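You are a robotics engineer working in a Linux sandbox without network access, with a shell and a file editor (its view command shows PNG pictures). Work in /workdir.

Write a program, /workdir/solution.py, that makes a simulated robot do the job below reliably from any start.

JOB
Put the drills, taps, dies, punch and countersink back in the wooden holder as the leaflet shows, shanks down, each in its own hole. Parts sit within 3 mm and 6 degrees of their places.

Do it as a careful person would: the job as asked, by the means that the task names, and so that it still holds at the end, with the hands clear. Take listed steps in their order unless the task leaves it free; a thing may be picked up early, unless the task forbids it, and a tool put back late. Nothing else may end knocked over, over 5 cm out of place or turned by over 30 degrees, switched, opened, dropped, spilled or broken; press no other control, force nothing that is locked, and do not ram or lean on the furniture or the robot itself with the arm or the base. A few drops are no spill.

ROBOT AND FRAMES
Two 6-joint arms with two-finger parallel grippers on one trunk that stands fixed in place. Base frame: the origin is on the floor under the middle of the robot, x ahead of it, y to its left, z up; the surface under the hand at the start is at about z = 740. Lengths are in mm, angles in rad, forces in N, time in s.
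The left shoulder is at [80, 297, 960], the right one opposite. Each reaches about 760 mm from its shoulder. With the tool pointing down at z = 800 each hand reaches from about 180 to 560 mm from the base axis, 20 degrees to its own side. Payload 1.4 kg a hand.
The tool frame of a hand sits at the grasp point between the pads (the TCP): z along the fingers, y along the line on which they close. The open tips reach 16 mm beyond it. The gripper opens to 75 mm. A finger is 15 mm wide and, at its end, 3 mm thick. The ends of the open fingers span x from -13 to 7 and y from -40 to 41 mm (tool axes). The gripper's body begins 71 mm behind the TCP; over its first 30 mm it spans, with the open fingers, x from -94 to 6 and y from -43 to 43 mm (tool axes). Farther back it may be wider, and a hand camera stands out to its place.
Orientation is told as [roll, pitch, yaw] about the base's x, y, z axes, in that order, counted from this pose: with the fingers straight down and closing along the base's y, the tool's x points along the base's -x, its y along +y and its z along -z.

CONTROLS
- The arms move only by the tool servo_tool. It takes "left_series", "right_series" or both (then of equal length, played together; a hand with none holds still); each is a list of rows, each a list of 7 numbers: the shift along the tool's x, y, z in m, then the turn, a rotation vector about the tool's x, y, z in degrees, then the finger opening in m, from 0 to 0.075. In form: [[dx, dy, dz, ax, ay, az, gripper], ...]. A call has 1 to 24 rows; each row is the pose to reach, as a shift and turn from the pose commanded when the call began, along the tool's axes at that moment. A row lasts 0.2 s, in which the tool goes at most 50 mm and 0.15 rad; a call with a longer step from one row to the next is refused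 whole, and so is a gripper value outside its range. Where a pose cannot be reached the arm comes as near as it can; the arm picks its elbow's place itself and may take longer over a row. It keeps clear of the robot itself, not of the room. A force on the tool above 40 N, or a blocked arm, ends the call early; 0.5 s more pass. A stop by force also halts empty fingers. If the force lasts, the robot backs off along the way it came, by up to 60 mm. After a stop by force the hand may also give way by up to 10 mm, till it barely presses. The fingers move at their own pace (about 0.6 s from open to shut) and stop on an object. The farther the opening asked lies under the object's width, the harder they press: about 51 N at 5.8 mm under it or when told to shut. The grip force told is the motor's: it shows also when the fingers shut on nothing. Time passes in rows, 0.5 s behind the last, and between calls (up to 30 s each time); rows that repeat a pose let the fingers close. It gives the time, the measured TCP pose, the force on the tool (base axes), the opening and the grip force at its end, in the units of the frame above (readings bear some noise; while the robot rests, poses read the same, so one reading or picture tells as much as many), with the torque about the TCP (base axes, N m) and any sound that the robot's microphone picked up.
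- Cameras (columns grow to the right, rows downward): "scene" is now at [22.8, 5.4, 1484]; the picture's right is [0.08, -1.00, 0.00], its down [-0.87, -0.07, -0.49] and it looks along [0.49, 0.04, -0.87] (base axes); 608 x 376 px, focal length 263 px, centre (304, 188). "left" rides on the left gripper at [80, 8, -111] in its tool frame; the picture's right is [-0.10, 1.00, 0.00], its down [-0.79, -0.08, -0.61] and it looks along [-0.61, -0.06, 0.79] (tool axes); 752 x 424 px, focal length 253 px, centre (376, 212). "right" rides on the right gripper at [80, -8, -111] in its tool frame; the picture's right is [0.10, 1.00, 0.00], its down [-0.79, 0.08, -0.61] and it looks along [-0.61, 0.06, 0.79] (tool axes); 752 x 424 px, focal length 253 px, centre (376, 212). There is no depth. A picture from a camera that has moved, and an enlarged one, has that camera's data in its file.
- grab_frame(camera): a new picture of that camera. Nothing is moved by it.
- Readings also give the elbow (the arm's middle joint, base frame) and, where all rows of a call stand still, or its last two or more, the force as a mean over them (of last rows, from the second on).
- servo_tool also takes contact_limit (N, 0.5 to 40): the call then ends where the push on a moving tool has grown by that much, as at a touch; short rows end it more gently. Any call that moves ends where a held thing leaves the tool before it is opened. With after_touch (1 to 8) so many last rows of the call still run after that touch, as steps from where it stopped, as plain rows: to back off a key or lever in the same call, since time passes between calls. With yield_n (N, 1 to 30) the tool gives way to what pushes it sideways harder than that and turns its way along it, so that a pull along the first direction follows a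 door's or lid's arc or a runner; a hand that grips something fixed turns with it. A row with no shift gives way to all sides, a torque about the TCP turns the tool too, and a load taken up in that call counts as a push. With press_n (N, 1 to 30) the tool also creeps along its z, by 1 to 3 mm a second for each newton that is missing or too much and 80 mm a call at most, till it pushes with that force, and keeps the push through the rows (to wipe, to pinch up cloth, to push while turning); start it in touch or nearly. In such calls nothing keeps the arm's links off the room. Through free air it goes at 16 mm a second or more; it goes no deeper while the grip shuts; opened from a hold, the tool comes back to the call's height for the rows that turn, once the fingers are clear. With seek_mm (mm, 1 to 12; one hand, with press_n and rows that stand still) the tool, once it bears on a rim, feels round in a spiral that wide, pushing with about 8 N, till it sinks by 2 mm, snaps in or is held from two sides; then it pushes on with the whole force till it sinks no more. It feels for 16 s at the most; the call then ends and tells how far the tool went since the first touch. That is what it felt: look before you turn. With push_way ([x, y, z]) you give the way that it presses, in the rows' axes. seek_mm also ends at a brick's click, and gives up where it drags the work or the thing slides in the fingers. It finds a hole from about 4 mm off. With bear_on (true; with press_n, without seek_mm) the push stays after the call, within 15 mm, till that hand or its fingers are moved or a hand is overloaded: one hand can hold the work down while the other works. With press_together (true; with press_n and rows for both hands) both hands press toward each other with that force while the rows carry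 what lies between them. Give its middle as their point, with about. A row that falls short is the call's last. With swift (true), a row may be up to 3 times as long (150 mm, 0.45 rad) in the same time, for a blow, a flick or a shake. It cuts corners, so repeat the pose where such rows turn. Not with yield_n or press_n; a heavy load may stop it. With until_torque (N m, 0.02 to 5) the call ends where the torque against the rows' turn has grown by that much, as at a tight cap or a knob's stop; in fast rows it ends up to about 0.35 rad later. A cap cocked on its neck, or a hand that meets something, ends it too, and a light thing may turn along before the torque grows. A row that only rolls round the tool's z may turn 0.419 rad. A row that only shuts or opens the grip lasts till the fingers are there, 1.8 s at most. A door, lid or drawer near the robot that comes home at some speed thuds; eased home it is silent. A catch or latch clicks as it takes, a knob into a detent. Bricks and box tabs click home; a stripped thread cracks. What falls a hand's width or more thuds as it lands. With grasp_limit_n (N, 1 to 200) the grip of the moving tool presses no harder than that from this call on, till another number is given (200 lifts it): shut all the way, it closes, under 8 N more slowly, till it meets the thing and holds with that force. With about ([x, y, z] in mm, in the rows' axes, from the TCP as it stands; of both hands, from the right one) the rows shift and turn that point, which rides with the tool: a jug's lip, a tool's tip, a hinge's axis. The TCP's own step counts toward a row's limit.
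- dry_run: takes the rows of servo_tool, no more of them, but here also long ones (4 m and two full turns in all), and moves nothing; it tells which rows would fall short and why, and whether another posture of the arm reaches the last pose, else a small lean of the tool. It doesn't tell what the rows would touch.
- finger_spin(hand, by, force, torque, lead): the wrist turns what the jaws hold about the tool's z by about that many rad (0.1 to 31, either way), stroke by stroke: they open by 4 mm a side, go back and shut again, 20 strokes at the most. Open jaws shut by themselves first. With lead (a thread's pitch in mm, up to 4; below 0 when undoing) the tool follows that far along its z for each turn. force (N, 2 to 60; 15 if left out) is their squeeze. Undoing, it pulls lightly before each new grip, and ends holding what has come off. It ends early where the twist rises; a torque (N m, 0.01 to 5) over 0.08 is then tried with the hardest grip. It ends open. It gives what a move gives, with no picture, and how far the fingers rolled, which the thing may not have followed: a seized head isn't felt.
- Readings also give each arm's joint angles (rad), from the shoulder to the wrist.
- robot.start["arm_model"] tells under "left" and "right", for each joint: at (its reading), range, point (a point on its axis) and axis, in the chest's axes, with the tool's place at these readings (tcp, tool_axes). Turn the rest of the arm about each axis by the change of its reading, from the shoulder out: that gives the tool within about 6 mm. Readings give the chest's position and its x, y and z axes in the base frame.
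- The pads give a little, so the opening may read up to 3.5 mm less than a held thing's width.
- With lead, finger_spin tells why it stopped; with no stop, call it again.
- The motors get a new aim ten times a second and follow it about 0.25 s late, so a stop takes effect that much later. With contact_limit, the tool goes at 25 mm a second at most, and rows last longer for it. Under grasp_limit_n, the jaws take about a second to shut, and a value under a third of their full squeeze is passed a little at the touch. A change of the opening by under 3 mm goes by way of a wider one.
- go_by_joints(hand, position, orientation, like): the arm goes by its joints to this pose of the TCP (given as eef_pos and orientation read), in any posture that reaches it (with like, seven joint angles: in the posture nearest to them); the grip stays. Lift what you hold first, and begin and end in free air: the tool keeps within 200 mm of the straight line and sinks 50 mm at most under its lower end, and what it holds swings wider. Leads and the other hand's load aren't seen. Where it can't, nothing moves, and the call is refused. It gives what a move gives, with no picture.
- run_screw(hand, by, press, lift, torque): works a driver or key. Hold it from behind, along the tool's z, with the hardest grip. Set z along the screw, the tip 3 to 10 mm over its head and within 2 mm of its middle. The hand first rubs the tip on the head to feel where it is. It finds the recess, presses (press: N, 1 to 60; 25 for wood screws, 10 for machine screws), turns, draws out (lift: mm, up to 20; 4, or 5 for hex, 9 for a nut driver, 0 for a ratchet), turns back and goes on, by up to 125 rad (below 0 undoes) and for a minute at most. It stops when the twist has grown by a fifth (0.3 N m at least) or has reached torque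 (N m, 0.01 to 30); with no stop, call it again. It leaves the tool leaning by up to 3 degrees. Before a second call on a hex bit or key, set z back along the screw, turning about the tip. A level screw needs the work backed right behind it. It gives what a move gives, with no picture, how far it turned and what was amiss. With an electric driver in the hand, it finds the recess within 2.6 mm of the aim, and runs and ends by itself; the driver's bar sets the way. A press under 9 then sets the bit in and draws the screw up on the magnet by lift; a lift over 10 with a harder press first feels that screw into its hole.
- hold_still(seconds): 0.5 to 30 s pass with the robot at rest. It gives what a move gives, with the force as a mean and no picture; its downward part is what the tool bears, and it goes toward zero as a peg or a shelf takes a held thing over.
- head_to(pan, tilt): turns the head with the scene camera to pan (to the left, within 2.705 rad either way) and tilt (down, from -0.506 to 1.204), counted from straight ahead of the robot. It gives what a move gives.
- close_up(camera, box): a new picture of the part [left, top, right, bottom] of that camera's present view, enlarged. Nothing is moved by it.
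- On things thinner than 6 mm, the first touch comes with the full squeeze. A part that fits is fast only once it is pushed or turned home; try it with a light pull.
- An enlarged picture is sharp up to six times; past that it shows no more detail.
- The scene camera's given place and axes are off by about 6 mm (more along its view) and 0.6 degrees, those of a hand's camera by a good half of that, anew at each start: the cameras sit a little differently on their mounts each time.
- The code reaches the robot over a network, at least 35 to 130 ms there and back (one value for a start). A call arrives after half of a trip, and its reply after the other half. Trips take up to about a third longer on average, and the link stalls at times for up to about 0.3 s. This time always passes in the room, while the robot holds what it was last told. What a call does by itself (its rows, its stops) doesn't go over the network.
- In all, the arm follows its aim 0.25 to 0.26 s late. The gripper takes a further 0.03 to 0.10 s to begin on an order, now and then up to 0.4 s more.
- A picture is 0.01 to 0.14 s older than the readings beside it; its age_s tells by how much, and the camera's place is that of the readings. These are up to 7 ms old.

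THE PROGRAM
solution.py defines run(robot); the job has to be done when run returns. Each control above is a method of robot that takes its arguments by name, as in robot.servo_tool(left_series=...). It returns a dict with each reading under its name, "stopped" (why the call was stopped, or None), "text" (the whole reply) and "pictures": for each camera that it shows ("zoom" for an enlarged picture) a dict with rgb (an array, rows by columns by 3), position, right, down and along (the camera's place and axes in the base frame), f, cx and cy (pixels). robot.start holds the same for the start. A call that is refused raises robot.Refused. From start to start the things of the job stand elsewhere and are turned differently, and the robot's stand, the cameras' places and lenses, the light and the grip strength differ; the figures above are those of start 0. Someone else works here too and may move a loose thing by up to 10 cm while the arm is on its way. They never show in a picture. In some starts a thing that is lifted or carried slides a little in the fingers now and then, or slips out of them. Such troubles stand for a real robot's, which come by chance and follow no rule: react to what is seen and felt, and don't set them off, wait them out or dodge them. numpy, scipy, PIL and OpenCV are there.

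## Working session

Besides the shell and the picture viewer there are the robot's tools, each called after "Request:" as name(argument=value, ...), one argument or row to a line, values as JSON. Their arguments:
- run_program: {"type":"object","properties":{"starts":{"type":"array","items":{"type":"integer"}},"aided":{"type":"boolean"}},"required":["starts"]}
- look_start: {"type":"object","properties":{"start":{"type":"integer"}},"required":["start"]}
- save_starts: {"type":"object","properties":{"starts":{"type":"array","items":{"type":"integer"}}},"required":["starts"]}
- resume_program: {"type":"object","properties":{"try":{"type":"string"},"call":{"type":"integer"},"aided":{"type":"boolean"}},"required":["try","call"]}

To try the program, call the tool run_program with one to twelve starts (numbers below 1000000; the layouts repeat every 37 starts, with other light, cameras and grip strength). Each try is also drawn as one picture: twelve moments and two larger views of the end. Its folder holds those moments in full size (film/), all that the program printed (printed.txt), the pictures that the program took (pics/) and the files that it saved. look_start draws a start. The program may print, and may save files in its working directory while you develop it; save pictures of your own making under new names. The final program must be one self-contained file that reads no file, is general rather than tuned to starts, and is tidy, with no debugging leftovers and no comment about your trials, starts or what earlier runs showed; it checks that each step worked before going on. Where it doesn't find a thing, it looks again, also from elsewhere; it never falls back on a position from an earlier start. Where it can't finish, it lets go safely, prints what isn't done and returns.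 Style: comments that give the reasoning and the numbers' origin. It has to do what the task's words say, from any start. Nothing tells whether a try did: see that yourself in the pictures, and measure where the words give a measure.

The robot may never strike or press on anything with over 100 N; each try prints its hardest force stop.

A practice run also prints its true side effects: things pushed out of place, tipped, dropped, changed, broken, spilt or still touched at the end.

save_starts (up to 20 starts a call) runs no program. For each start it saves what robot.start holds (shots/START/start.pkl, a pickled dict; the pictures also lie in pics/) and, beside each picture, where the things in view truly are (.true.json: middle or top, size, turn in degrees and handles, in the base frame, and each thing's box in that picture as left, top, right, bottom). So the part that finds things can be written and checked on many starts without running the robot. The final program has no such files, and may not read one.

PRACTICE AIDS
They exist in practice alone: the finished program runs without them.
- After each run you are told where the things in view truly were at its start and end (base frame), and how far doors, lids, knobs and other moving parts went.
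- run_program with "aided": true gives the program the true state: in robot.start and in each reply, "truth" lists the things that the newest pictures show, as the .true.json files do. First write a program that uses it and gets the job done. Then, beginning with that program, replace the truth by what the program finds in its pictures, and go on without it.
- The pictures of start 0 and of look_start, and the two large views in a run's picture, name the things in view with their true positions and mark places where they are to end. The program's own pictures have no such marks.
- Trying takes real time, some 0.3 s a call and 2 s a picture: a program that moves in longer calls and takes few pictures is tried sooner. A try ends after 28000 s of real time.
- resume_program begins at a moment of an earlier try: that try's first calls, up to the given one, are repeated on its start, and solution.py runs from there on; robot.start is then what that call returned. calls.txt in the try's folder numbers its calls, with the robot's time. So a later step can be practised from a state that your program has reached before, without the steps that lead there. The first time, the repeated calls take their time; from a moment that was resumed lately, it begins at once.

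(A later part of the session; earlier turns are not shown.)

Request:
run_program(
  starts=[0,2,3,6,10,13,14,18,25,27,32,35],
)

```text
start 0: the program ran to its end; ended at 4 s after 7 calls; force stops 0; side effects: none; picture: runs/014_start0/film.png
truly, at the start (base frame, mm): smallest twist drill middle [397.0, 228.0, 782.0], turned -80.0 degrees; smallest thread tap middle [303.0, 253.0, 773.0], turned -40.0 degrees; small twist drill middle [310.0, 212.0, 784.0], turned 0.0 degrees; small thread tap middle [389.0, 269.0, 780.0], turned 40.0 degrees; large twist drill middle [433.0, 277.0, 789.0], turned 80.0 degrees; large thread tap middle [440.0, 235.0, 782.0], turned 120.0 degrees; largest twist drill middle [259.0, 246.0, 798.0], turned 160.0 degrees; largest thread tap middle [353.0, 220.0, 785.0], turned -160.0 degrees; red dot punch middle [346.0, 261.0, 789.0], turned -120.0 degrees; gold countersink middle [250.0, 107.0, 767.0], turned 87.0 degrees; smallest thread die middle [273.0, -131.0, 744.0], turned -139.0 degrees; small thread die middle [247.0, -198.0, 745.0], turned -114.0 degrees; large thread die middle [233.0, -3.0, 747.0], turned -75.0 degrees; largest thread die middle [354.0, -313.0, 749.0], turned -5.0 degrees; white wash rack middle [350.0, 240.0, 752.0], turned -80.0 degrees; leaflet middle [543.0, 22.0, 887.0], turned -89.0 degrees
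truly, at the end (base frame, mm): smallest twist drill middle [397.0, 228.0, 782.0], turned -80.0 degrees; smallest thread tap middle [303.0, 253.0, 773.0], turned -40.0 degrees; small twist drill middle [310.0, 212.0, 784.0], turned 0.0 degrees; small thread tap middle [389.0, 269.0, 780.0], turned 40.0 degrees; large twist drill middle [433.0, 277.0, 789.0], turned 80.0 degrees; large thread tap middle [440.0, 235.0, 782.0], turned 120.0 degrees; largest twist drill middle [259.0, 246.0, 798.0], turned 160.0 degrees; largest thread tap middle [353.0, 220.0, 785.0], turned -160.0 degrees; red dot punch middle [346.0, 261.0, 789.0], turned -120.0 degrees; gold countersink middle [250.0, 107.0, 767.0], turned 87.0 degrees; smallest thread die middle [273.0, -131.0, 744.0], turned -139.0 degrees; small thread die middle [247.0, -198.0, 745.0], turned -114.0 degrees; large thread die middle [233.0, -3.0, 747.0], turned -75.0 degrees; largest thread die middle [354.0, -313.0, 749.0], turned -5.0 degrees; white wash rack middle [350.0, 240.0, 752.0], turned -80.0 degrees; pin link middle [245.0, -428.0, 760.0], turned -83.0 degrees

start 2: the program ran to its end; ended at 4 s after 7 calls; force stops 0; side effects: none; picture: runs/014_start2/film.png
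truly, at the start (base frame, mm): smallest twist drill middle [276.0, 536.0, 782.0], turned -11.0 degrees; smallest thread tap middle [218.0, 458.0, 773.0], turned 29.0 degrees; small twist drill middle [259.0, 450.0, 784.0], turned 69.0 degrees; small thread tap middle [235.0, 544.0, 780.0], turned 109.0 degrees; large twist drill middle [244.0, 588.0, 789.0], turned 149.0 degrees; large thread tap middle [285.0, 579.0, 782.0], turned -171.0 degrees; largest twist drill middle [209.0, 415.0, 798.0], turned -131.0 degrees; largest thread tap middle [268.0, 493.0, 785.0], turned -91.0 degrees; red dot punch middle [226.0, 501.0, 789.0], turned -51.0 degrees; gold countersink middle [469.0, 405.0, 767.0], turned 19.0 degrees; smallest thread die middle [759.0, 187.0, 744.0], turned -43.0 degrees; small thread die middle [525.0, 111.0, 745.0], turned 154.0 degrees; large thread die middle [459.0, 152.0, 747.0], turned -140.0 degrees; largest thread die middle [613.0, 167.0, 749.0], turned -92.0 degrees; white wash rack middle [247.0, 497.0, 752.0], turned -11.0 degrees; leaflet middle [586.0, 432.0, 887.0], turned -46.0 degrees
truly, at the end (base frame, mm): smallest twist drill middle [276.0, 536.0, 782.0], turned -11.0 degrees; small twist drill middle [259.0, 450.0, 784.0], turned 69.0 degrees; small thread tap middle [235.0, 544.0, 780.0], turned 109.0 degrees; large twist drill middle [244.0, 588.0, 789.0], turned 149.0 degrees; large thread tap middle [285.0, 579.0, 782.0], turned -171.0 degrees; largest thread tap middle [268.0, 493.0, 785.0], turned -91.0 degrees; red dot punch middle [226.0, 501.0, 789.0], turned -51.0 degrees; gold countersink middle [469.0, 405.0, 767.0], turned 19.0 degrees; smallest thread die middle [759.0, 187.0, 744.0], turned -43.0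 degrees; small thread die middle [525.0, 111.0, 745.0], turned 154.0 degrees; large thread die middle [459.0, 152.0, 747.0], turned -140.0 degrees; largest thread die middle [613.0, 167.0, 749.0], turned -92.0 degrees; white wash rack middle [247.0, 497.0, 752.0], turned -11.0 degrees; leaflet middle [586.0, 432.0, 887.0], turned -46.0 degrees; pin link middle [617.0, -59.0, 760.0], turned -38.0 degrees

start 3: the program ran to its end; ended at 4 s after 7 calls; force stops 0; side effects: none; picture: runs/014_start3/film.png
truly, at the start (base frame, mm): smallest twist drill middle [505.0, 382.0, 782.0], turned -104.0 degrees; smallest thread tap middle [429.0, 444.0, 773.0], turned -64.0 degrees; small twist drill middle [419.0, 403.0, 784.0], turned -24.0 degrees; small thread tap middle [515.0, 423.0, 780.0], turned 16.0 degrees; large twist drill middle [557.0, 413.0, 789.0], turned 56.0 degrees; large thread tap middle [547.0, 372.0, 782.0], turned 96.0 degrees; largest twist drill middle [386.0, 454.0, 798.0], turned 136.0 degrees; largest thread tap middle [462.0, 393.0, 785.0], turned 176.0 degrees; red dot punch middle [472.0, 434.0, 789.0], turned -144.0 degrees; gold countersink middle [313.0, 116.0, 767.0], turned 157.0 degrees; smallest thread die middle [554.0, -145.0, 744.0], turned 49.0 degrees; small thread die middle [462.0, -8.0, 745.0], turned 38.0 degrees; large thread die middle [385.0, 146.0, 747.0], turned 59.0 degrees; largest thread die middle [372.0, -14.0, 749.0], turned 11.0 degrees; pin link middle [345.0, -228.0, 760.0], turned -83.0 degrees; pin link middle [413.0, -234.0, 760.0], turned -95.0 degrees
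truly, at the end (base frame, mm): smallest twist drill middle [505.0, 382.0, 782.0], turned -104.0 degrees; smallest thread tap middle [429.0, 444.0, 773.0], turned -64.0 degrees; small twist drill middle [419.0, 403.0, 784.0], turned -24.0 degrees; small thread tap middle [515.0, 423.0, 780.0], turned 16.0 degrees; large twist drill middle [557.0, 413.0, 789.0], turned 56.0 degrees; large thread tap middle [547.0, 372.0, 782.0], turned 96.0 degrees; largest twist drill middle [386.0, 454.0, 798.0], turned 136.0 degrees; largest thread tap middle [462.0, 393.0, 785.0], turned 176.0 degrees; red dot punch middle [472.0, 434.0, 789.0], turned -144.0 degrees; gold countersink middle [313.0, 116.0, 767.0], turned 157.0 degrees; smallest thread die middle [554.0, -145.0, 744.0], turned 49.0 degrees; small thread die middle [462.0, -8.0, 745.0], turned 38.0 degrees; large thread die middle [385.0, 146.0, 747.0], turned 59.0 degrees; largest thread die middle [372.0, -14.0, 749.0], turned 11.0 degrees; pin link middle [345.0, -228.0, 760.0], turned -83.0 degrees; roller link middle [370.0, -320.0, 754.0], turned -76.0 degrees

start 6: the program ran to its end; ended at 3 s after 7 calls; force stops 0; side effects: none; picture: runs/014_start6/film.png
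truly, at the start (base frame, mm): smallest twist drill middle [480.0, 200.0, 782.0], turned -83.0 degrees; smallest thread tap middle [388.0, 231.0, 773.0], turned -43.0 degrees; small twist drill middle [392.0, 190.0, 784.0], turned -3.0 degrees; small thread tap middle [475.0, 241.0, 780.0], turned 37.0 degrees; large twist drill middle [519.0, 246.0, 789.0], turned 77.0 degrees; large thread tap middle [524.0, 205.0, 782.0], turned 117.0 degrees; largest twist drill middle [344.0, 226.0, 798.0], turned 157.0 degrees; largest thread tap middle [436.0, 195.0, 785.0], turned -163.0 degrees; red dot punch middle [431.0, 236.0, 789.0], turned -123.0 degrees; gold countersink middle [287.0, 102.0, 767.0], turned -7.0 degrees; smallest thread die middle [297.0, -53.0, 744.0], turned 125.0 degrees; small thread die middle [614.0, -237.0, 745.0], turned -77.0 degrees; large thread die middle [401.0, -247.0, 747.0], turned 87.0 degrees; largest thread die middle [317.0, -121.0, 749.0], turned 160.0 degrees; white wash rack middle [434.0, 215.0, 752.0], turned -83.0 degrees; leaflet middle [624.0, 30.0, 887.0], turned -90.0 degrees
truly, at the end (base frame, mm): smallest twist drill middle [480.0, 200.0, 782.0], turned -83.0 degrees; smallest thread tap middle [388.0, 231.0, 773.0], turned -43.0 degrees; small twist drill middle [392.0, 190.0, 784.0], turned -3.0 degrees; small thread tap middle [475.0, 241.0, 780.0], turned 37.0 degrees; large twist drill middle [519.0, 246.0, 789.0], turned 77.0 degrees; large thread tap middle [524.0, 205.0, 782.0], turned 117.0 degrees; largest twist drill middle [344.0, 226.0, 798.0], turned 157.0 degrees; largest thread tap middle [436.0, 195.0, 785.0], turned -163.0 degrees; red dot punch middle [431.0, 236.0, 789.0], turned -123.0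 degrees; gold countersink middle [287.0, 102.0, 767.0], turned -7.0 degrees; smallest thread die middle [297.0, -53.0, 744.0], turned 125.0 degrees; small thread die middle [614.0, -237.0, 745.0], turned -77.0 degrees; large thread die middle [401.0, -247.0, 747.0], turned 87.0 degrees; largest thread die middle [317.0, -121.0, 749.0], turned 160.0 degrees; pin link middle [295.0, -378.0, 760.0], turned -83.0 degrees; white wash rack middle [434.0, 215.0, 752.0], turned -83.0 degrees
truly, parts that move: door lever turns from 0 (shut) to 40 (open) degrees: -0 at the start, -0 to -0 on the way, -0 at the end

start 10: the program ran to its end; ended at 3 s after 7 calls; force stops 0; side effects: none; picture: runs/014_start10/film.png
truly, at the start (base frame, mm): smallest twist drill middle [490.0, 190.0, 782.0], turned -119.0 degrees; smallest thread tap middle [433.0, 269.0, 773.0], turned -79.0 degrees; small twist drill middle [413.0, 232.0, 784.0], turned -39.0 degrees; small thread tap middle [510.0, 226.0, 780.0], turned 1.0 degrees; large twist drill middle [549.0, 205.0, 789.0], turned 41.0 degrees; large thread tap middle [528.0, 168.0, 782.0], turned 81.0 degrees; largest twist drill middle [395.0, 291.0, 798.0], turned 121.0 degrees; largest thread tap middle [451.0, 211.0, 785.0], turned 161.0 degrees; red dot punch middle [472.0, 248.0, 789.0], turned -159.0 degrees; gold countersink middle [628.0, -48.0, 767.0], turned -61.0 degrees; smallest thread die middle [425.0, 35.0, 744.0], turned -6.0 degrees; small thread die middle [395.0, -187.0, 745.0], turned 49.0 degrees; large thread die middle [527.0, -194.0, 747.0], turned -105.0 degrees; largest thread die middle [399.0, -328.0, 749.0], turned -11.0 degrees; white wash rack middle [462.0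, 229.0, 752.0], turned -119.0 degrees; door lever middle [189.0, 472.0, 1021.0], turned to -0.0 degrees (shut 0.0, open 40.0)
truly, at the end (base frame, mm): smallest twist drill middle [490.0, 190.0, 782.0], turned -119.0 degrees; smallest thread tap middle [433.0, 269.0, 773.0], turned -79.0 degrees; small twist drill middle [413.0, 232.0, 784.0], turned -39.0 degrees; small thread tap middle [510.0, 226.0, 780.0], turned 1.0 degrees; large twist drill middle [549.0, 205.0, 789.0], turned 41.0 degrees; large thread tap middle [528.0, 168.0, 782.0], turned 81.0 degrees; largest twist drill middle [395.0, 291.0, 798.0], turned 121.0 degrees; largest thread tap middle [451.0, 211.0, 785.0], turned 161.0 degrees; red dot punch middle [472.0, 248.0, 789.0], turned -159.0 degrees; gold countersink middle [628.0, -48.0, 767.0], turned -61.0 degrees; smallest thread die middle [425.0, 35.0, 744.0], turned -6.0 degrees; small thread die middle [395.0, -187.0, 745.0], turned 49.0 degrees; large thread die middle [527.0, -194.0, 747.0], turned -105.0 degrees; largest thread die middle [399.0, -328.0, 749.0], turned -11.0 degrees; white wash rack middle [462.0, 229.0, 752.0], turned -119.0 degrees; pin link middle [395.0, -428.0, 760.0], turned -83.0 degrees
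truly, parts that move: door lever turns from 0 (shut) to 40 (open) degrees: -0 at the start, -0 to -0 on the way, -0 at the end

start 13: the program ran to its end; ended at 3 s after 7 calls; force stops 0; side effects: none; picture: runs/014_start13/film.png
truly, at the start (base frame, mm): smallest twist drill middle [400.0, 140.0, 782.0], turned -95.0 degrees; smallest thread tap middle [316.0, 189.0, 773.0], turned -55.0 degrees; small twist drill middle [313.0, 147.0, 784.0], turned -15.0 degrees; small thread tap middle [404.0, 182.0, 780.0], turned 25.0 degrees; large twist drill middle [448.0, 179.0, 789.0], turned 65.0 degrees; large thread tap middle [444.0, 137.0, 782.0], turned 105.0 degrees; largest twist drill middle [272.0, 193.0, 798.0], turned 145.0 degrees; largest thread tap middle [357.0, 144.0, 785.0], turned -175.0 degrees; red dot punch middle [360.0, 186.0, 789.0], turned -135.0 degrees; gold countersink middle [266.0, 258.0, 767.0], turned 79.0 degrees; smallest thread die middle [423.0, -205.0, 744.0], turned 117.0 degrees; small thread die middle [259.0, -58.0, 745.0], turned -108.0 degrees; large thread die middle [214.0, -191.0, 747.0], turned -80.0 degrees; largest thread die middle [272.0, -319.0, 749.0], turned 41.0 degrees; white wash rack middle [358.0, 165.0, 752.0], turned -95.0 degrees; leaflet middle [560.0, -7.0, 887.0], turned -93.0 degrees
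truly, at the end (base frame, mm): smallest twist drill middle [400.0, 140.0, 782.0], turned -95.0 degrees; smallest thread tap middle [316.0, 189.0, 773.0], turned -55.0 degrees; small twist drill middle [313.0, 147.0, 784.0], turned -15.0 degrees; small thread tap middle [404.0, 182.0, 780.0], turned 25.0 degrees; large twist drill middle [448.0, 179.0, 789.0], turned 65.0 degrees; large thread tap middle [444.0, 137.0, 782.0], turned 105.0 degrees; largest twist drill middle [272.0, 193.0, 798.0], turned 145.0 degrees; largest thread tap middle [357.0, 144.0, 785.0], turned -175.0 degrees; red dot punch middle [360.0, 186.0, 789.0], turned -135.0 degrees; gold countersink middle [266.0, 258.0, 767.0], turned 79.0 degrees; smallest thread die middle [423.0, -205.0, 744.0], turned 117.0 degrees; small thread die middle [259.0, -58.0, 745.0], turned -108.0 degrees; large thread die middle [214.0, -191.0, 747.0], turned -80.0 degrees; largest thread die middle [272.0, -319.0, 749.0], turned 41.0 degrees; white wash rack middle [358.0, 165.0, 752.0], turned -95.0 degrees; pin link middle [245.0, -428.0, 760.0], turned -83.0 degrees

start 14: the program ran to its end; ended at 4 s after 7 calls; force stops 0; side effects: none; picture: runs/014_start14/film.png
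truly, at the start (base frame, mm): smallest twist drill middle [460.0, 204.0, 782.0], turned -83.0 degrees; smallest thread tap middle [368.0, 235.0, 773.0], turned -43.0 degrees; small twist drill middle [373.0, 193.0, 784.0], turned -3.0 degrees; small thread tap middle [455.0, 245.0, 780.0], turned 37.0 degrees; large twist drill middle [499.0, 250.0, 789.0], turned 77.0 degrees; large thread tap middle [504.0, 209.0, 782.0], turned 117.0 degrees; largest twist drill middle [324.0, 230.0, 798.0], turned 157.0 degrees; largest thread tap middle [416.0, 198.0, 785.0], turned -163.0 degrees; red dot punch middle [411.0, 240.0, 789.0], turned -123.0 degrees; gold countersink middle [396.0, 345.0, 767.0], turned 150.0 degrees; smallest thread die middle [487.0, -291.0, 744.0], turned -146.0 degrees; small thread die middle [406.0, -157.0, 745.0], turned 121.0 degrees; large thread die middle [323.0, -188.0, 747.0], turned -107.0 degrees; largest thread die middle [457.0, -233.0, 749.0], turned 172.0 degrees; door lever middle [139.0, 522.0, 1021.0], turned to -0.0 degrees (shut 0.0, open 40.0); white wash rack middle [414.0, 219.0, 752.0], turned -83.0 degrees
truly, at the end (base frame, mm): smallest twist drill middle [460.0, 204.0, 782.0], turned -83.0 degrees; smallest thread tap middle [368.0, 235.0, 773.0], turned -43.0 degrees; small twist drill middle [373.0, 193.0, 784.0], turned -3.0 degrees; small thread tap middle [455.0, 245.0, 780.0], turned 37.0 degrees; large twist drill middle [499.0, 250.0, 789.0], turned 77.0 degrees; large thread tap middle [504.0, 209.0, 782.0], turned 117.0 degrees; largest twist drill middle [324.0, 230.0, 798.0], turned 157.0 degrees; largest thread tap middle [416.0, 198.0, 785.0], turned -163.0 degrees; red dot punch middle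 [411.0, 240.0, 789.0], turned -123.0 degrees; gold countersink middle [396.0, 345.0, 767.0], turned 150.0 degrees; smallest thread die middle [487.0, -291.0, 744.0], turned -146.0 degrees; small thread die middle [406.0, -157.0, 745.0], turned 121.0 degrees; large thread die middle [323.0, -188.0, 747.0], turned -107.0 degrees; largest thread die middle [457.0, -233.0, 749.0], turned 172.0 degrees; white wash rack middle [414.0, 219.0, 752.0], turned -83.0 degrees; pin link middle [345.0, -378.0, 760.0], turned -83.0 degrees
truly, parts that move: door lever turns from 0 (shut) to 40 (open) degrees: -0 at the start, -0 to -0 on the way, -0 at the end

start 18: the program ran to its end; ended at 3 s after 7 calls; force stops 0; side effects: none; picture: runs/014_start18/film.png
truly, at the start (base frame, mm): smallest twist drill middle [468.0, 215.0, 782.0], turned -56.0 degrees; smallest thread tap middle [371.0, 201.0, 773.0], turned -16.0 degrees; small twist drill middle [395.0, 166.0, 784.0], turned 24.0 degrees; small thread tap middle [444.0, 250.0, 780.0], turned 64.0 degrees; large twist drill middle [481.0, 275.0, 789.0], turned 104.0 degrees; large thread tap middle [504.0, 240.0, 782.0], turned 144.0 degrees; largest twist drill middle [335.0, 177.0, 798.0], turned -176.0 degrees; largest thread tap middle [431.0, 191.0, 785.0], turned -136.0 degrees; red dot punch middle [408.0, 226.0, 789.0], turned -96.0 degrees; gold countersink middle [628.0, 275.0, 767.0], turned -133.0 degrees; smallest thread die middle [319.0, -4.0, 744.0], turned -134.0 degrees; small thread die middle [335.0, -316.0, 745.0], turned -83.0 degrees; large thread die middle [418.0, -182.0, 747.0], turned -75.0 degrees; largest thread die middle [332.0, -181.0, 749.0], turned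 105.0 degrees; white wash rack middle [419.0, 208.0, 752.0], turned -56.0 degrees; door lever middle [139.0, 472.0, 1021.0], turned to -0.0 degrees (shut 0.0, open 40.0)
truly, at the end (base frame, mm): smallest twist drill middle [468.0, 215.0, 782.0], turned -56.0 degrees; smallest thread tap middle [371.0, 201.0, 773.0], turned -16.0 degrees; small twist drill middle [395.0, 166.0, 784.0], turned 24.0 degrees; small thread tap middle [444.0, 250.0, 780.0], turned 64.0 degrees; large twist drill middle [481.0, 275.0, 789.0], turned 104.0 degrees; large thread tap middle [504.0, 240.0, 782.0], turned 144.0 degrees; largest twist drill middle [335.0, 177.0, 798.0], turned -176.0 degrees; largest thread tap middle [431.0, 191.0, 785.0], turned -136.0 degrees; red dot punch middle [408.0, 226.0, 789.0], turned -96.0 degrees; gold countersink middle [628.0, 275.0, 767.0], turned -133.0 degrees; smallest thread die middle [319.0, -4.0, 744.0], turned -134.0 degrees; small thread die middle [335.0, -316.0, 745.0], turned -83.0 degrees; large thread die middle [418.0, -182.0, 747.0], turned -75.0 degrees; largest thread die middle [332.0, -181.0, 749.0], turned 105.0 degrees; white wash rack middle [419.0, 208.0, 752.0], turned -56.0 degrees; door lever middle [139.0, 472.0, 1021.0], turned to -0.0 degrees (shut 0.0, open 40.0)
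truly, parts that move: door lever turns from 0 (shut) to 40 (open) degrees: -0 at the start, -0 to -0 on the way, -0 at the end

start 25: the program ran to its end; ended at 4 s after 7 calls; force stops 0; side effects: none; picture: runs/014_start25/film.png
truly, at the start (base frame, mm): smallest twist drill middle [546.0, 179.0, 782.0], turned -102.0 degrees; smallest thread tap middle [469.0, 239.0, 773.0], turned -62.0 degrees; small twist drill middle [460.0, 198.0, 784.0], turned -22.0 degrees; small thread tap middle [555.0, 221.0, 780.0], turned 18.0 degrees; large twist drill middle [598.0, 211.0, 789.0], turned 58.0 degrees; large thread tap middle [589.0, 170.0, 782.0], turned 98.0 degrees; largest twist drill middle [426.0, 249.0, 798.0], turned 138.0 degrees; largest thread tap middle [503.0, 189.0, 785.0], turned 178.0 degrees; red dot punch middle [512.0, 230.0, 789.0], turned -142.0 degrees; gold countersink middle [580.0, 324.0, 767.0], turned -72.0 degrees; smallest thread die middle [552.0, -186.0, 744.0], turned 172.0 degrees; small thread die middle [567.0, -259.0, 745.0], turned -7.0 degrees; large thread die middle [402.0, -43.0, 747.0], turned -151.0 degrees; largest thread die middle [671.0, -345.0, 749.0], turned 58.0 degrees; door lever middle [239.0, 472.0, 1021.0], turned to -0.0 degrees (shut 0.0, open 40.0); white wash rack middle [507.0, 209.0, 752.0], turned -102.0 degrees
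truly, at the end (base frame, mm): smallest twist drill middle [546.0, 179.0, 782.0], turned -102.0 degrees; smallest thread tap middle [469.0, 239.0, 773.0], turned -62.0 degrees; small twist drill middle [460.0, 198.0, 784.0], turned -22.0 degrees; small thread tap middle [555.0, 221.0, 780.0], turned 18.0 degrees; large twist drill middle [598.0, 211.0, 789.0], turned 58.0 degrees; large thread tap middle [589.0, 170.0, 782.0], turned 98.0 degrees; largest twist drill middle [426.0, 249.0, 798.0], turned 138.0 degrees; largest thread tap middle [503.0, 189.0, 785.0], turned 178.0 degrees; red dot punch middle [512.0, 230.0, 789.0], turned -142.0 degrees; gold countersink middle [580.0, 324.0, 767.0], turned -72.0 degrees; smallest thread die middle [552.0, -186.0, 744.0], turned 172.0 degrees; small thread die middle [567.0, -259.0, 745.0], turned -7.0 degrees; large thread die middle [402.0, -43.0, 747.0], turned -151.0 degrees; largest thread die middle [671.0, -345.0, 749.0], turned 58.0 degrees; door lever middle [239.0, 472.0, 1021.0], turned to -0.0 degrees (shut 0.0, open 40.0); white wash rack middle [507.0, 209.0, 752.0], turned -102.0 degrees
truly, parts that move: door lever turns from 0 (shut) to 40 (open) degrees: -0 at the start, -0 to -0 on the way, -0 at the end

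start 27: the program ran to its end; ended at 4 s after 7 calls; force stops 0; side effects: none; picture: runs/014_start27/film.png
truly, at the start (base frame, mm): smallest twist drill middle [471.0, 216.0, 782.0], turned -85.0 degrees; smallest thread tap middle [380.0, 250.0, 773.0], turned -45.0 degrees; small twist drill middle [383.0, 208.0, 784.0], turned -5.0 degrees; small thread tap middle [467.0, 258.0, 780.0], turned 35.0 degrees; large twist drill middle [511.0, 261.0, 789.0], turned 75.0 degrees; large thread tap middle [515.0, 219.0, 782.0], turned 115.0 degrees; largest twist drill middle [336.0, 246.0, 798.0], turned 155.0 degrees; largest thread tap middle [427.0, 212.0, 785.0], turned -165.0 degrees; red dot punch middle [423.0, 254.0, 789.0], turned -125.0 degrees; gold countersink middle [636.0, 158.0, 767.0], turned -3.0 degrees; smallest thread die middle [392.0, -148.0, 744.0], turned -145.0 degrees; small thread die middle [383.0, -50.0, 745.0], turned -48.0 degrees; large thread die middle [359.0, -231.0, 747.0], turned -169.0 degrees; largest thread die middle [498.0, -213.0, 749.0], turned -40.0 degrees; white wash rack middle [425.0, 233.0, 752.0], turned -85.0 degrees; door lever middle [139.0, 472.0, 1021.0], turned to -0.0 degrees (shut 0.0, open 40.0)
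truly, at the end (base frame, mm): smallest twist drill middle [471.0, 216.0, 782.0], turned -85.0 degrees; smallest thread tap middle [380.0, 250.0, 773.0], turned -45.0 degrees; small twist drill middle [383.0, 208.0, 784.0], turned -5.0 degrees; small thread tap middle [467.0, 258.0, 780.0], turned 35.0 degrees; large twist drill middle [511.0, 261.0, 789.0], turned 75.0 degrees; large thread tap middle [515.0, 219.0, 782.0], turned 115.0 degrees; largest twist drill middle [336.0, 246.0, 798.0], turned 155.0 degrees; largest thread tap middle [427.0, 212.0, 785.0], turned -165.0 degrees; red dot punch middle [423.0, 254.0, 789.0], turned -125.0 degrees; gold countersink middle [636.0, 158.0, 767.0], turned -3.0 degrees; smallest thread die middle [392.0, -148.0, 744.0], turned -145.0 degrees; small thread die middle [383.0, -50.0, 745.0], turned -48.0 degrees; large thread die middle [359.0, -231.0, 747.0], turned -169.0 degrees; largest thread die middle [498.0, -213.0, 749.0], turned -40.0 degrees; white wash rack middle [425.0, 233.0, 752.0], turned -85.0 degrees; door lever middle [139.0, 472.0, 1021.0], turned to -0.0 degrees (shut 0.0, open 40.0)
truly, parts that move: door lever turns from 0 (shut) to 40 (open) degrees: -0 at the start, -0 to -0 on the way, -0 at the end

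start 32: the program ran to its end; ended at 4 s after 7 calls; force stops 0; side effects: none; picture: runs/014_start32/film.png
truly, at the start (base frame, mm): smallest twist drill middle [547.0, 181.0, 782.0], turned -99.0 degrees; smallest thread tap middle [467.0, 236.0, 773.0], turned -59.0 degrees; small twist drill middle [460.0, 195.0, 784.0], turned -19.0 degrees; small thread tap middle [554.0, 223.0, 780.0], turned 21.0 degrees; large twist drill middle [597.0, 216.0, 789.0], turned 61.0 degrees; large thread tap middle [591.0, 175.0, 782.0], turned 101.0 degrees; largest twist drill middle [423.0, 243.0, 798.0], turned 141.0 degrees; largest thread tap middle [504.0, 188.0, 785.0], turned -179.0 degrees; red dot punch middle [510.0, 230.0, 789.0], turned -139.0 degrees; gold countersink middle [470.0, -180.0, 767.0], turned 125.0 degrees; smallest thread die middle [690.0, -240.0, 744.0], turned 10.0 degrees; small thread die middle [422.0, -93.0, 745.0], turned 69.0 degrees; large thread die middle [624.0, -322.0, 747.0], turned 160.0 degrees; largest thread die middle [442.0, 11.0, 749.0], turned 140.0 degrees; white wash rack middle [507.0, 209.0, 752.0], turned -99.0 degrees; door lever middle [239.0, 472.0, 1021.0], turned to -0.0 degrees (shut 0.0, open 40.0)
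truly, at the end (base frame, mm): smallest twist drill middle [547.0, 181.0, 782.0], turned -99.0 degrees; smallest thread tap middle [467.0, 236.0, 773.0], turned -59.0 degrees; small twist drill middle [460.0, 195.0, 784.0], turned -19.0 degrees; small thread tap middle [554.0, 223.0, 780.0], turned 21.0 degrees; large twist drill middle [597.0, 216.0, 789.0], turned 61.0 degrees; large thread tap middle [591.0, 175.0, 782.0], turned 101.0 degrees; largest twist drill middle [423.0, 243.0, 798.0], turned 141.0 degrees; largest thread tap middle [504.0, 188.0, 785.0], turned -179.0 degrees; red dot punch middle [510.0, 230.0, 789.0], turned -139.0 degrees; gold countersink middle [470.0, -180.0, 767.0], turned 125.0 degrees; smallest thread die middle [690.0, -240.0, 744.0], turned 10.0 degrees; small thread die middle [422.0, -93.0, 745.0], turned 69.0 degrees; large thread die middle [624.0, -322.0, 747.0], turned 160.0 degrees; largest thread die middle [442.0, 11.0, 749.0], turned 140.0 degrees; door lever middle [239.0, 472.0, 1021.0], turned to -0.0 degrees (shut 0.0, open 40.0); white wash rack middle [507.0, 209.0, 752.0], turned -99.0 degrees
truly, parts that move: door lever turns from 0 (shut) to 40 (open) degrees: -0 at the start, -0 to -0 on the way, -0 at the end

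start 35: the program ran to its end; ended at 4 s after 7 calls; force stops 0; side effects: none; picture: runs/014_start35/film.png
truly, at the start (base frame, mm): smallest twist drill middle [456.0, 156.0, 782.0], turned -102.0 degrees; smallest thread tap middle [379.0, 214.0, 773.0], turned -62.0 degrees; small twist drill middle [370.0, 173.0, 784.0], turned -22.0 degrees; small thread tap middle [465.0, 197.0, 780.0], turned 18.0 degrees; large twist drill middle [508.0, 188.0, 789.0], turned 58.0 degrees; large thread tap middle [500.0, 147.0, 782.0], turned 98.0 degrees; largest twist drill middle [336.0, 223.0, 798.0], turned 138.0 degrees; largest thread tap middle [413.0, 164.0, 785.0], turned 178.0 degrees; red dot punch middle [422.0, 206.0, 789.0], turned -142.0 degrees; gold countersink middle [567.0, 133.0, 767.0], turned -159.0 degrees; smallest thread die middle [382.0, 18.0, 744.0], turned 57.0 degrees; small thread die middle [311.0, -43.0, 745.0], turned -16.0 degrees; large thread die middle [329.0, 56.0, 747.0], turned 4.0 degrees; largest thread die middle [404.0, -176.0, 749.0], turned 84.0 degrees; white wash rack middle [418.0, 185.0, 752.0], turned -102.0 degrees; leaflet middle [684.0, -45.0, 887.0], turned -90.0 degrees
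truly, at the end (base frame, mm): smallest twist drill middle [456.0, 156.0, 782.0], turned -102.0 degrees; smallest thread tap middle [379.0, 214.0, 773.0], turned -62.0 degrees; small twist drill middle [370.0, 173.0, 784.0], turned -22.0 degrees; small thread tap middle [465.0, 197.0, 780.0], turned 18.0 degrees; large twist drill middle [508.0, 188.0, 789.0], turned 58.0 degrees; large thread tap middle [500.0, 147.0, 782.0], turned 98.0 degrees; largest twist drill middle [336.0, 223.0, 798.0], turned 138.0 degrees; largest thread tap middle [413.0, 164.0, 785.0], turned 178.0 degrees; red dot punch middle [422.0, 206.0, 789.0], turned -142.0 degrees; gold countersink middle [567.0, 133.0, 767.0], turned -159.0 degrees; smallest thread die middle [382.0, 18.0, 744.0], turned 57.0 degrees; small thread die middle [311.0, -43.0, 745.0], turned -16.0 degrees; large thread die middle [329.0, 56.0, 747.0], turned 4.0 degrees; largest thread die middle [404.0, -176.0, 749.0], turned 84.0 degrees; white wash rack middle [418.0, 185.0, 752.0], turned -102.0 degrees; door lever middle [139.0, 472.0, 1021.0], turned to -0.0 degrees (shut 0.0, open 40.0)
truly, parts that move: door lever turns from 0 (shut) to 40 (open) degrees: -0 at the start, -0 to -0 on the way, -0 at the end
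```

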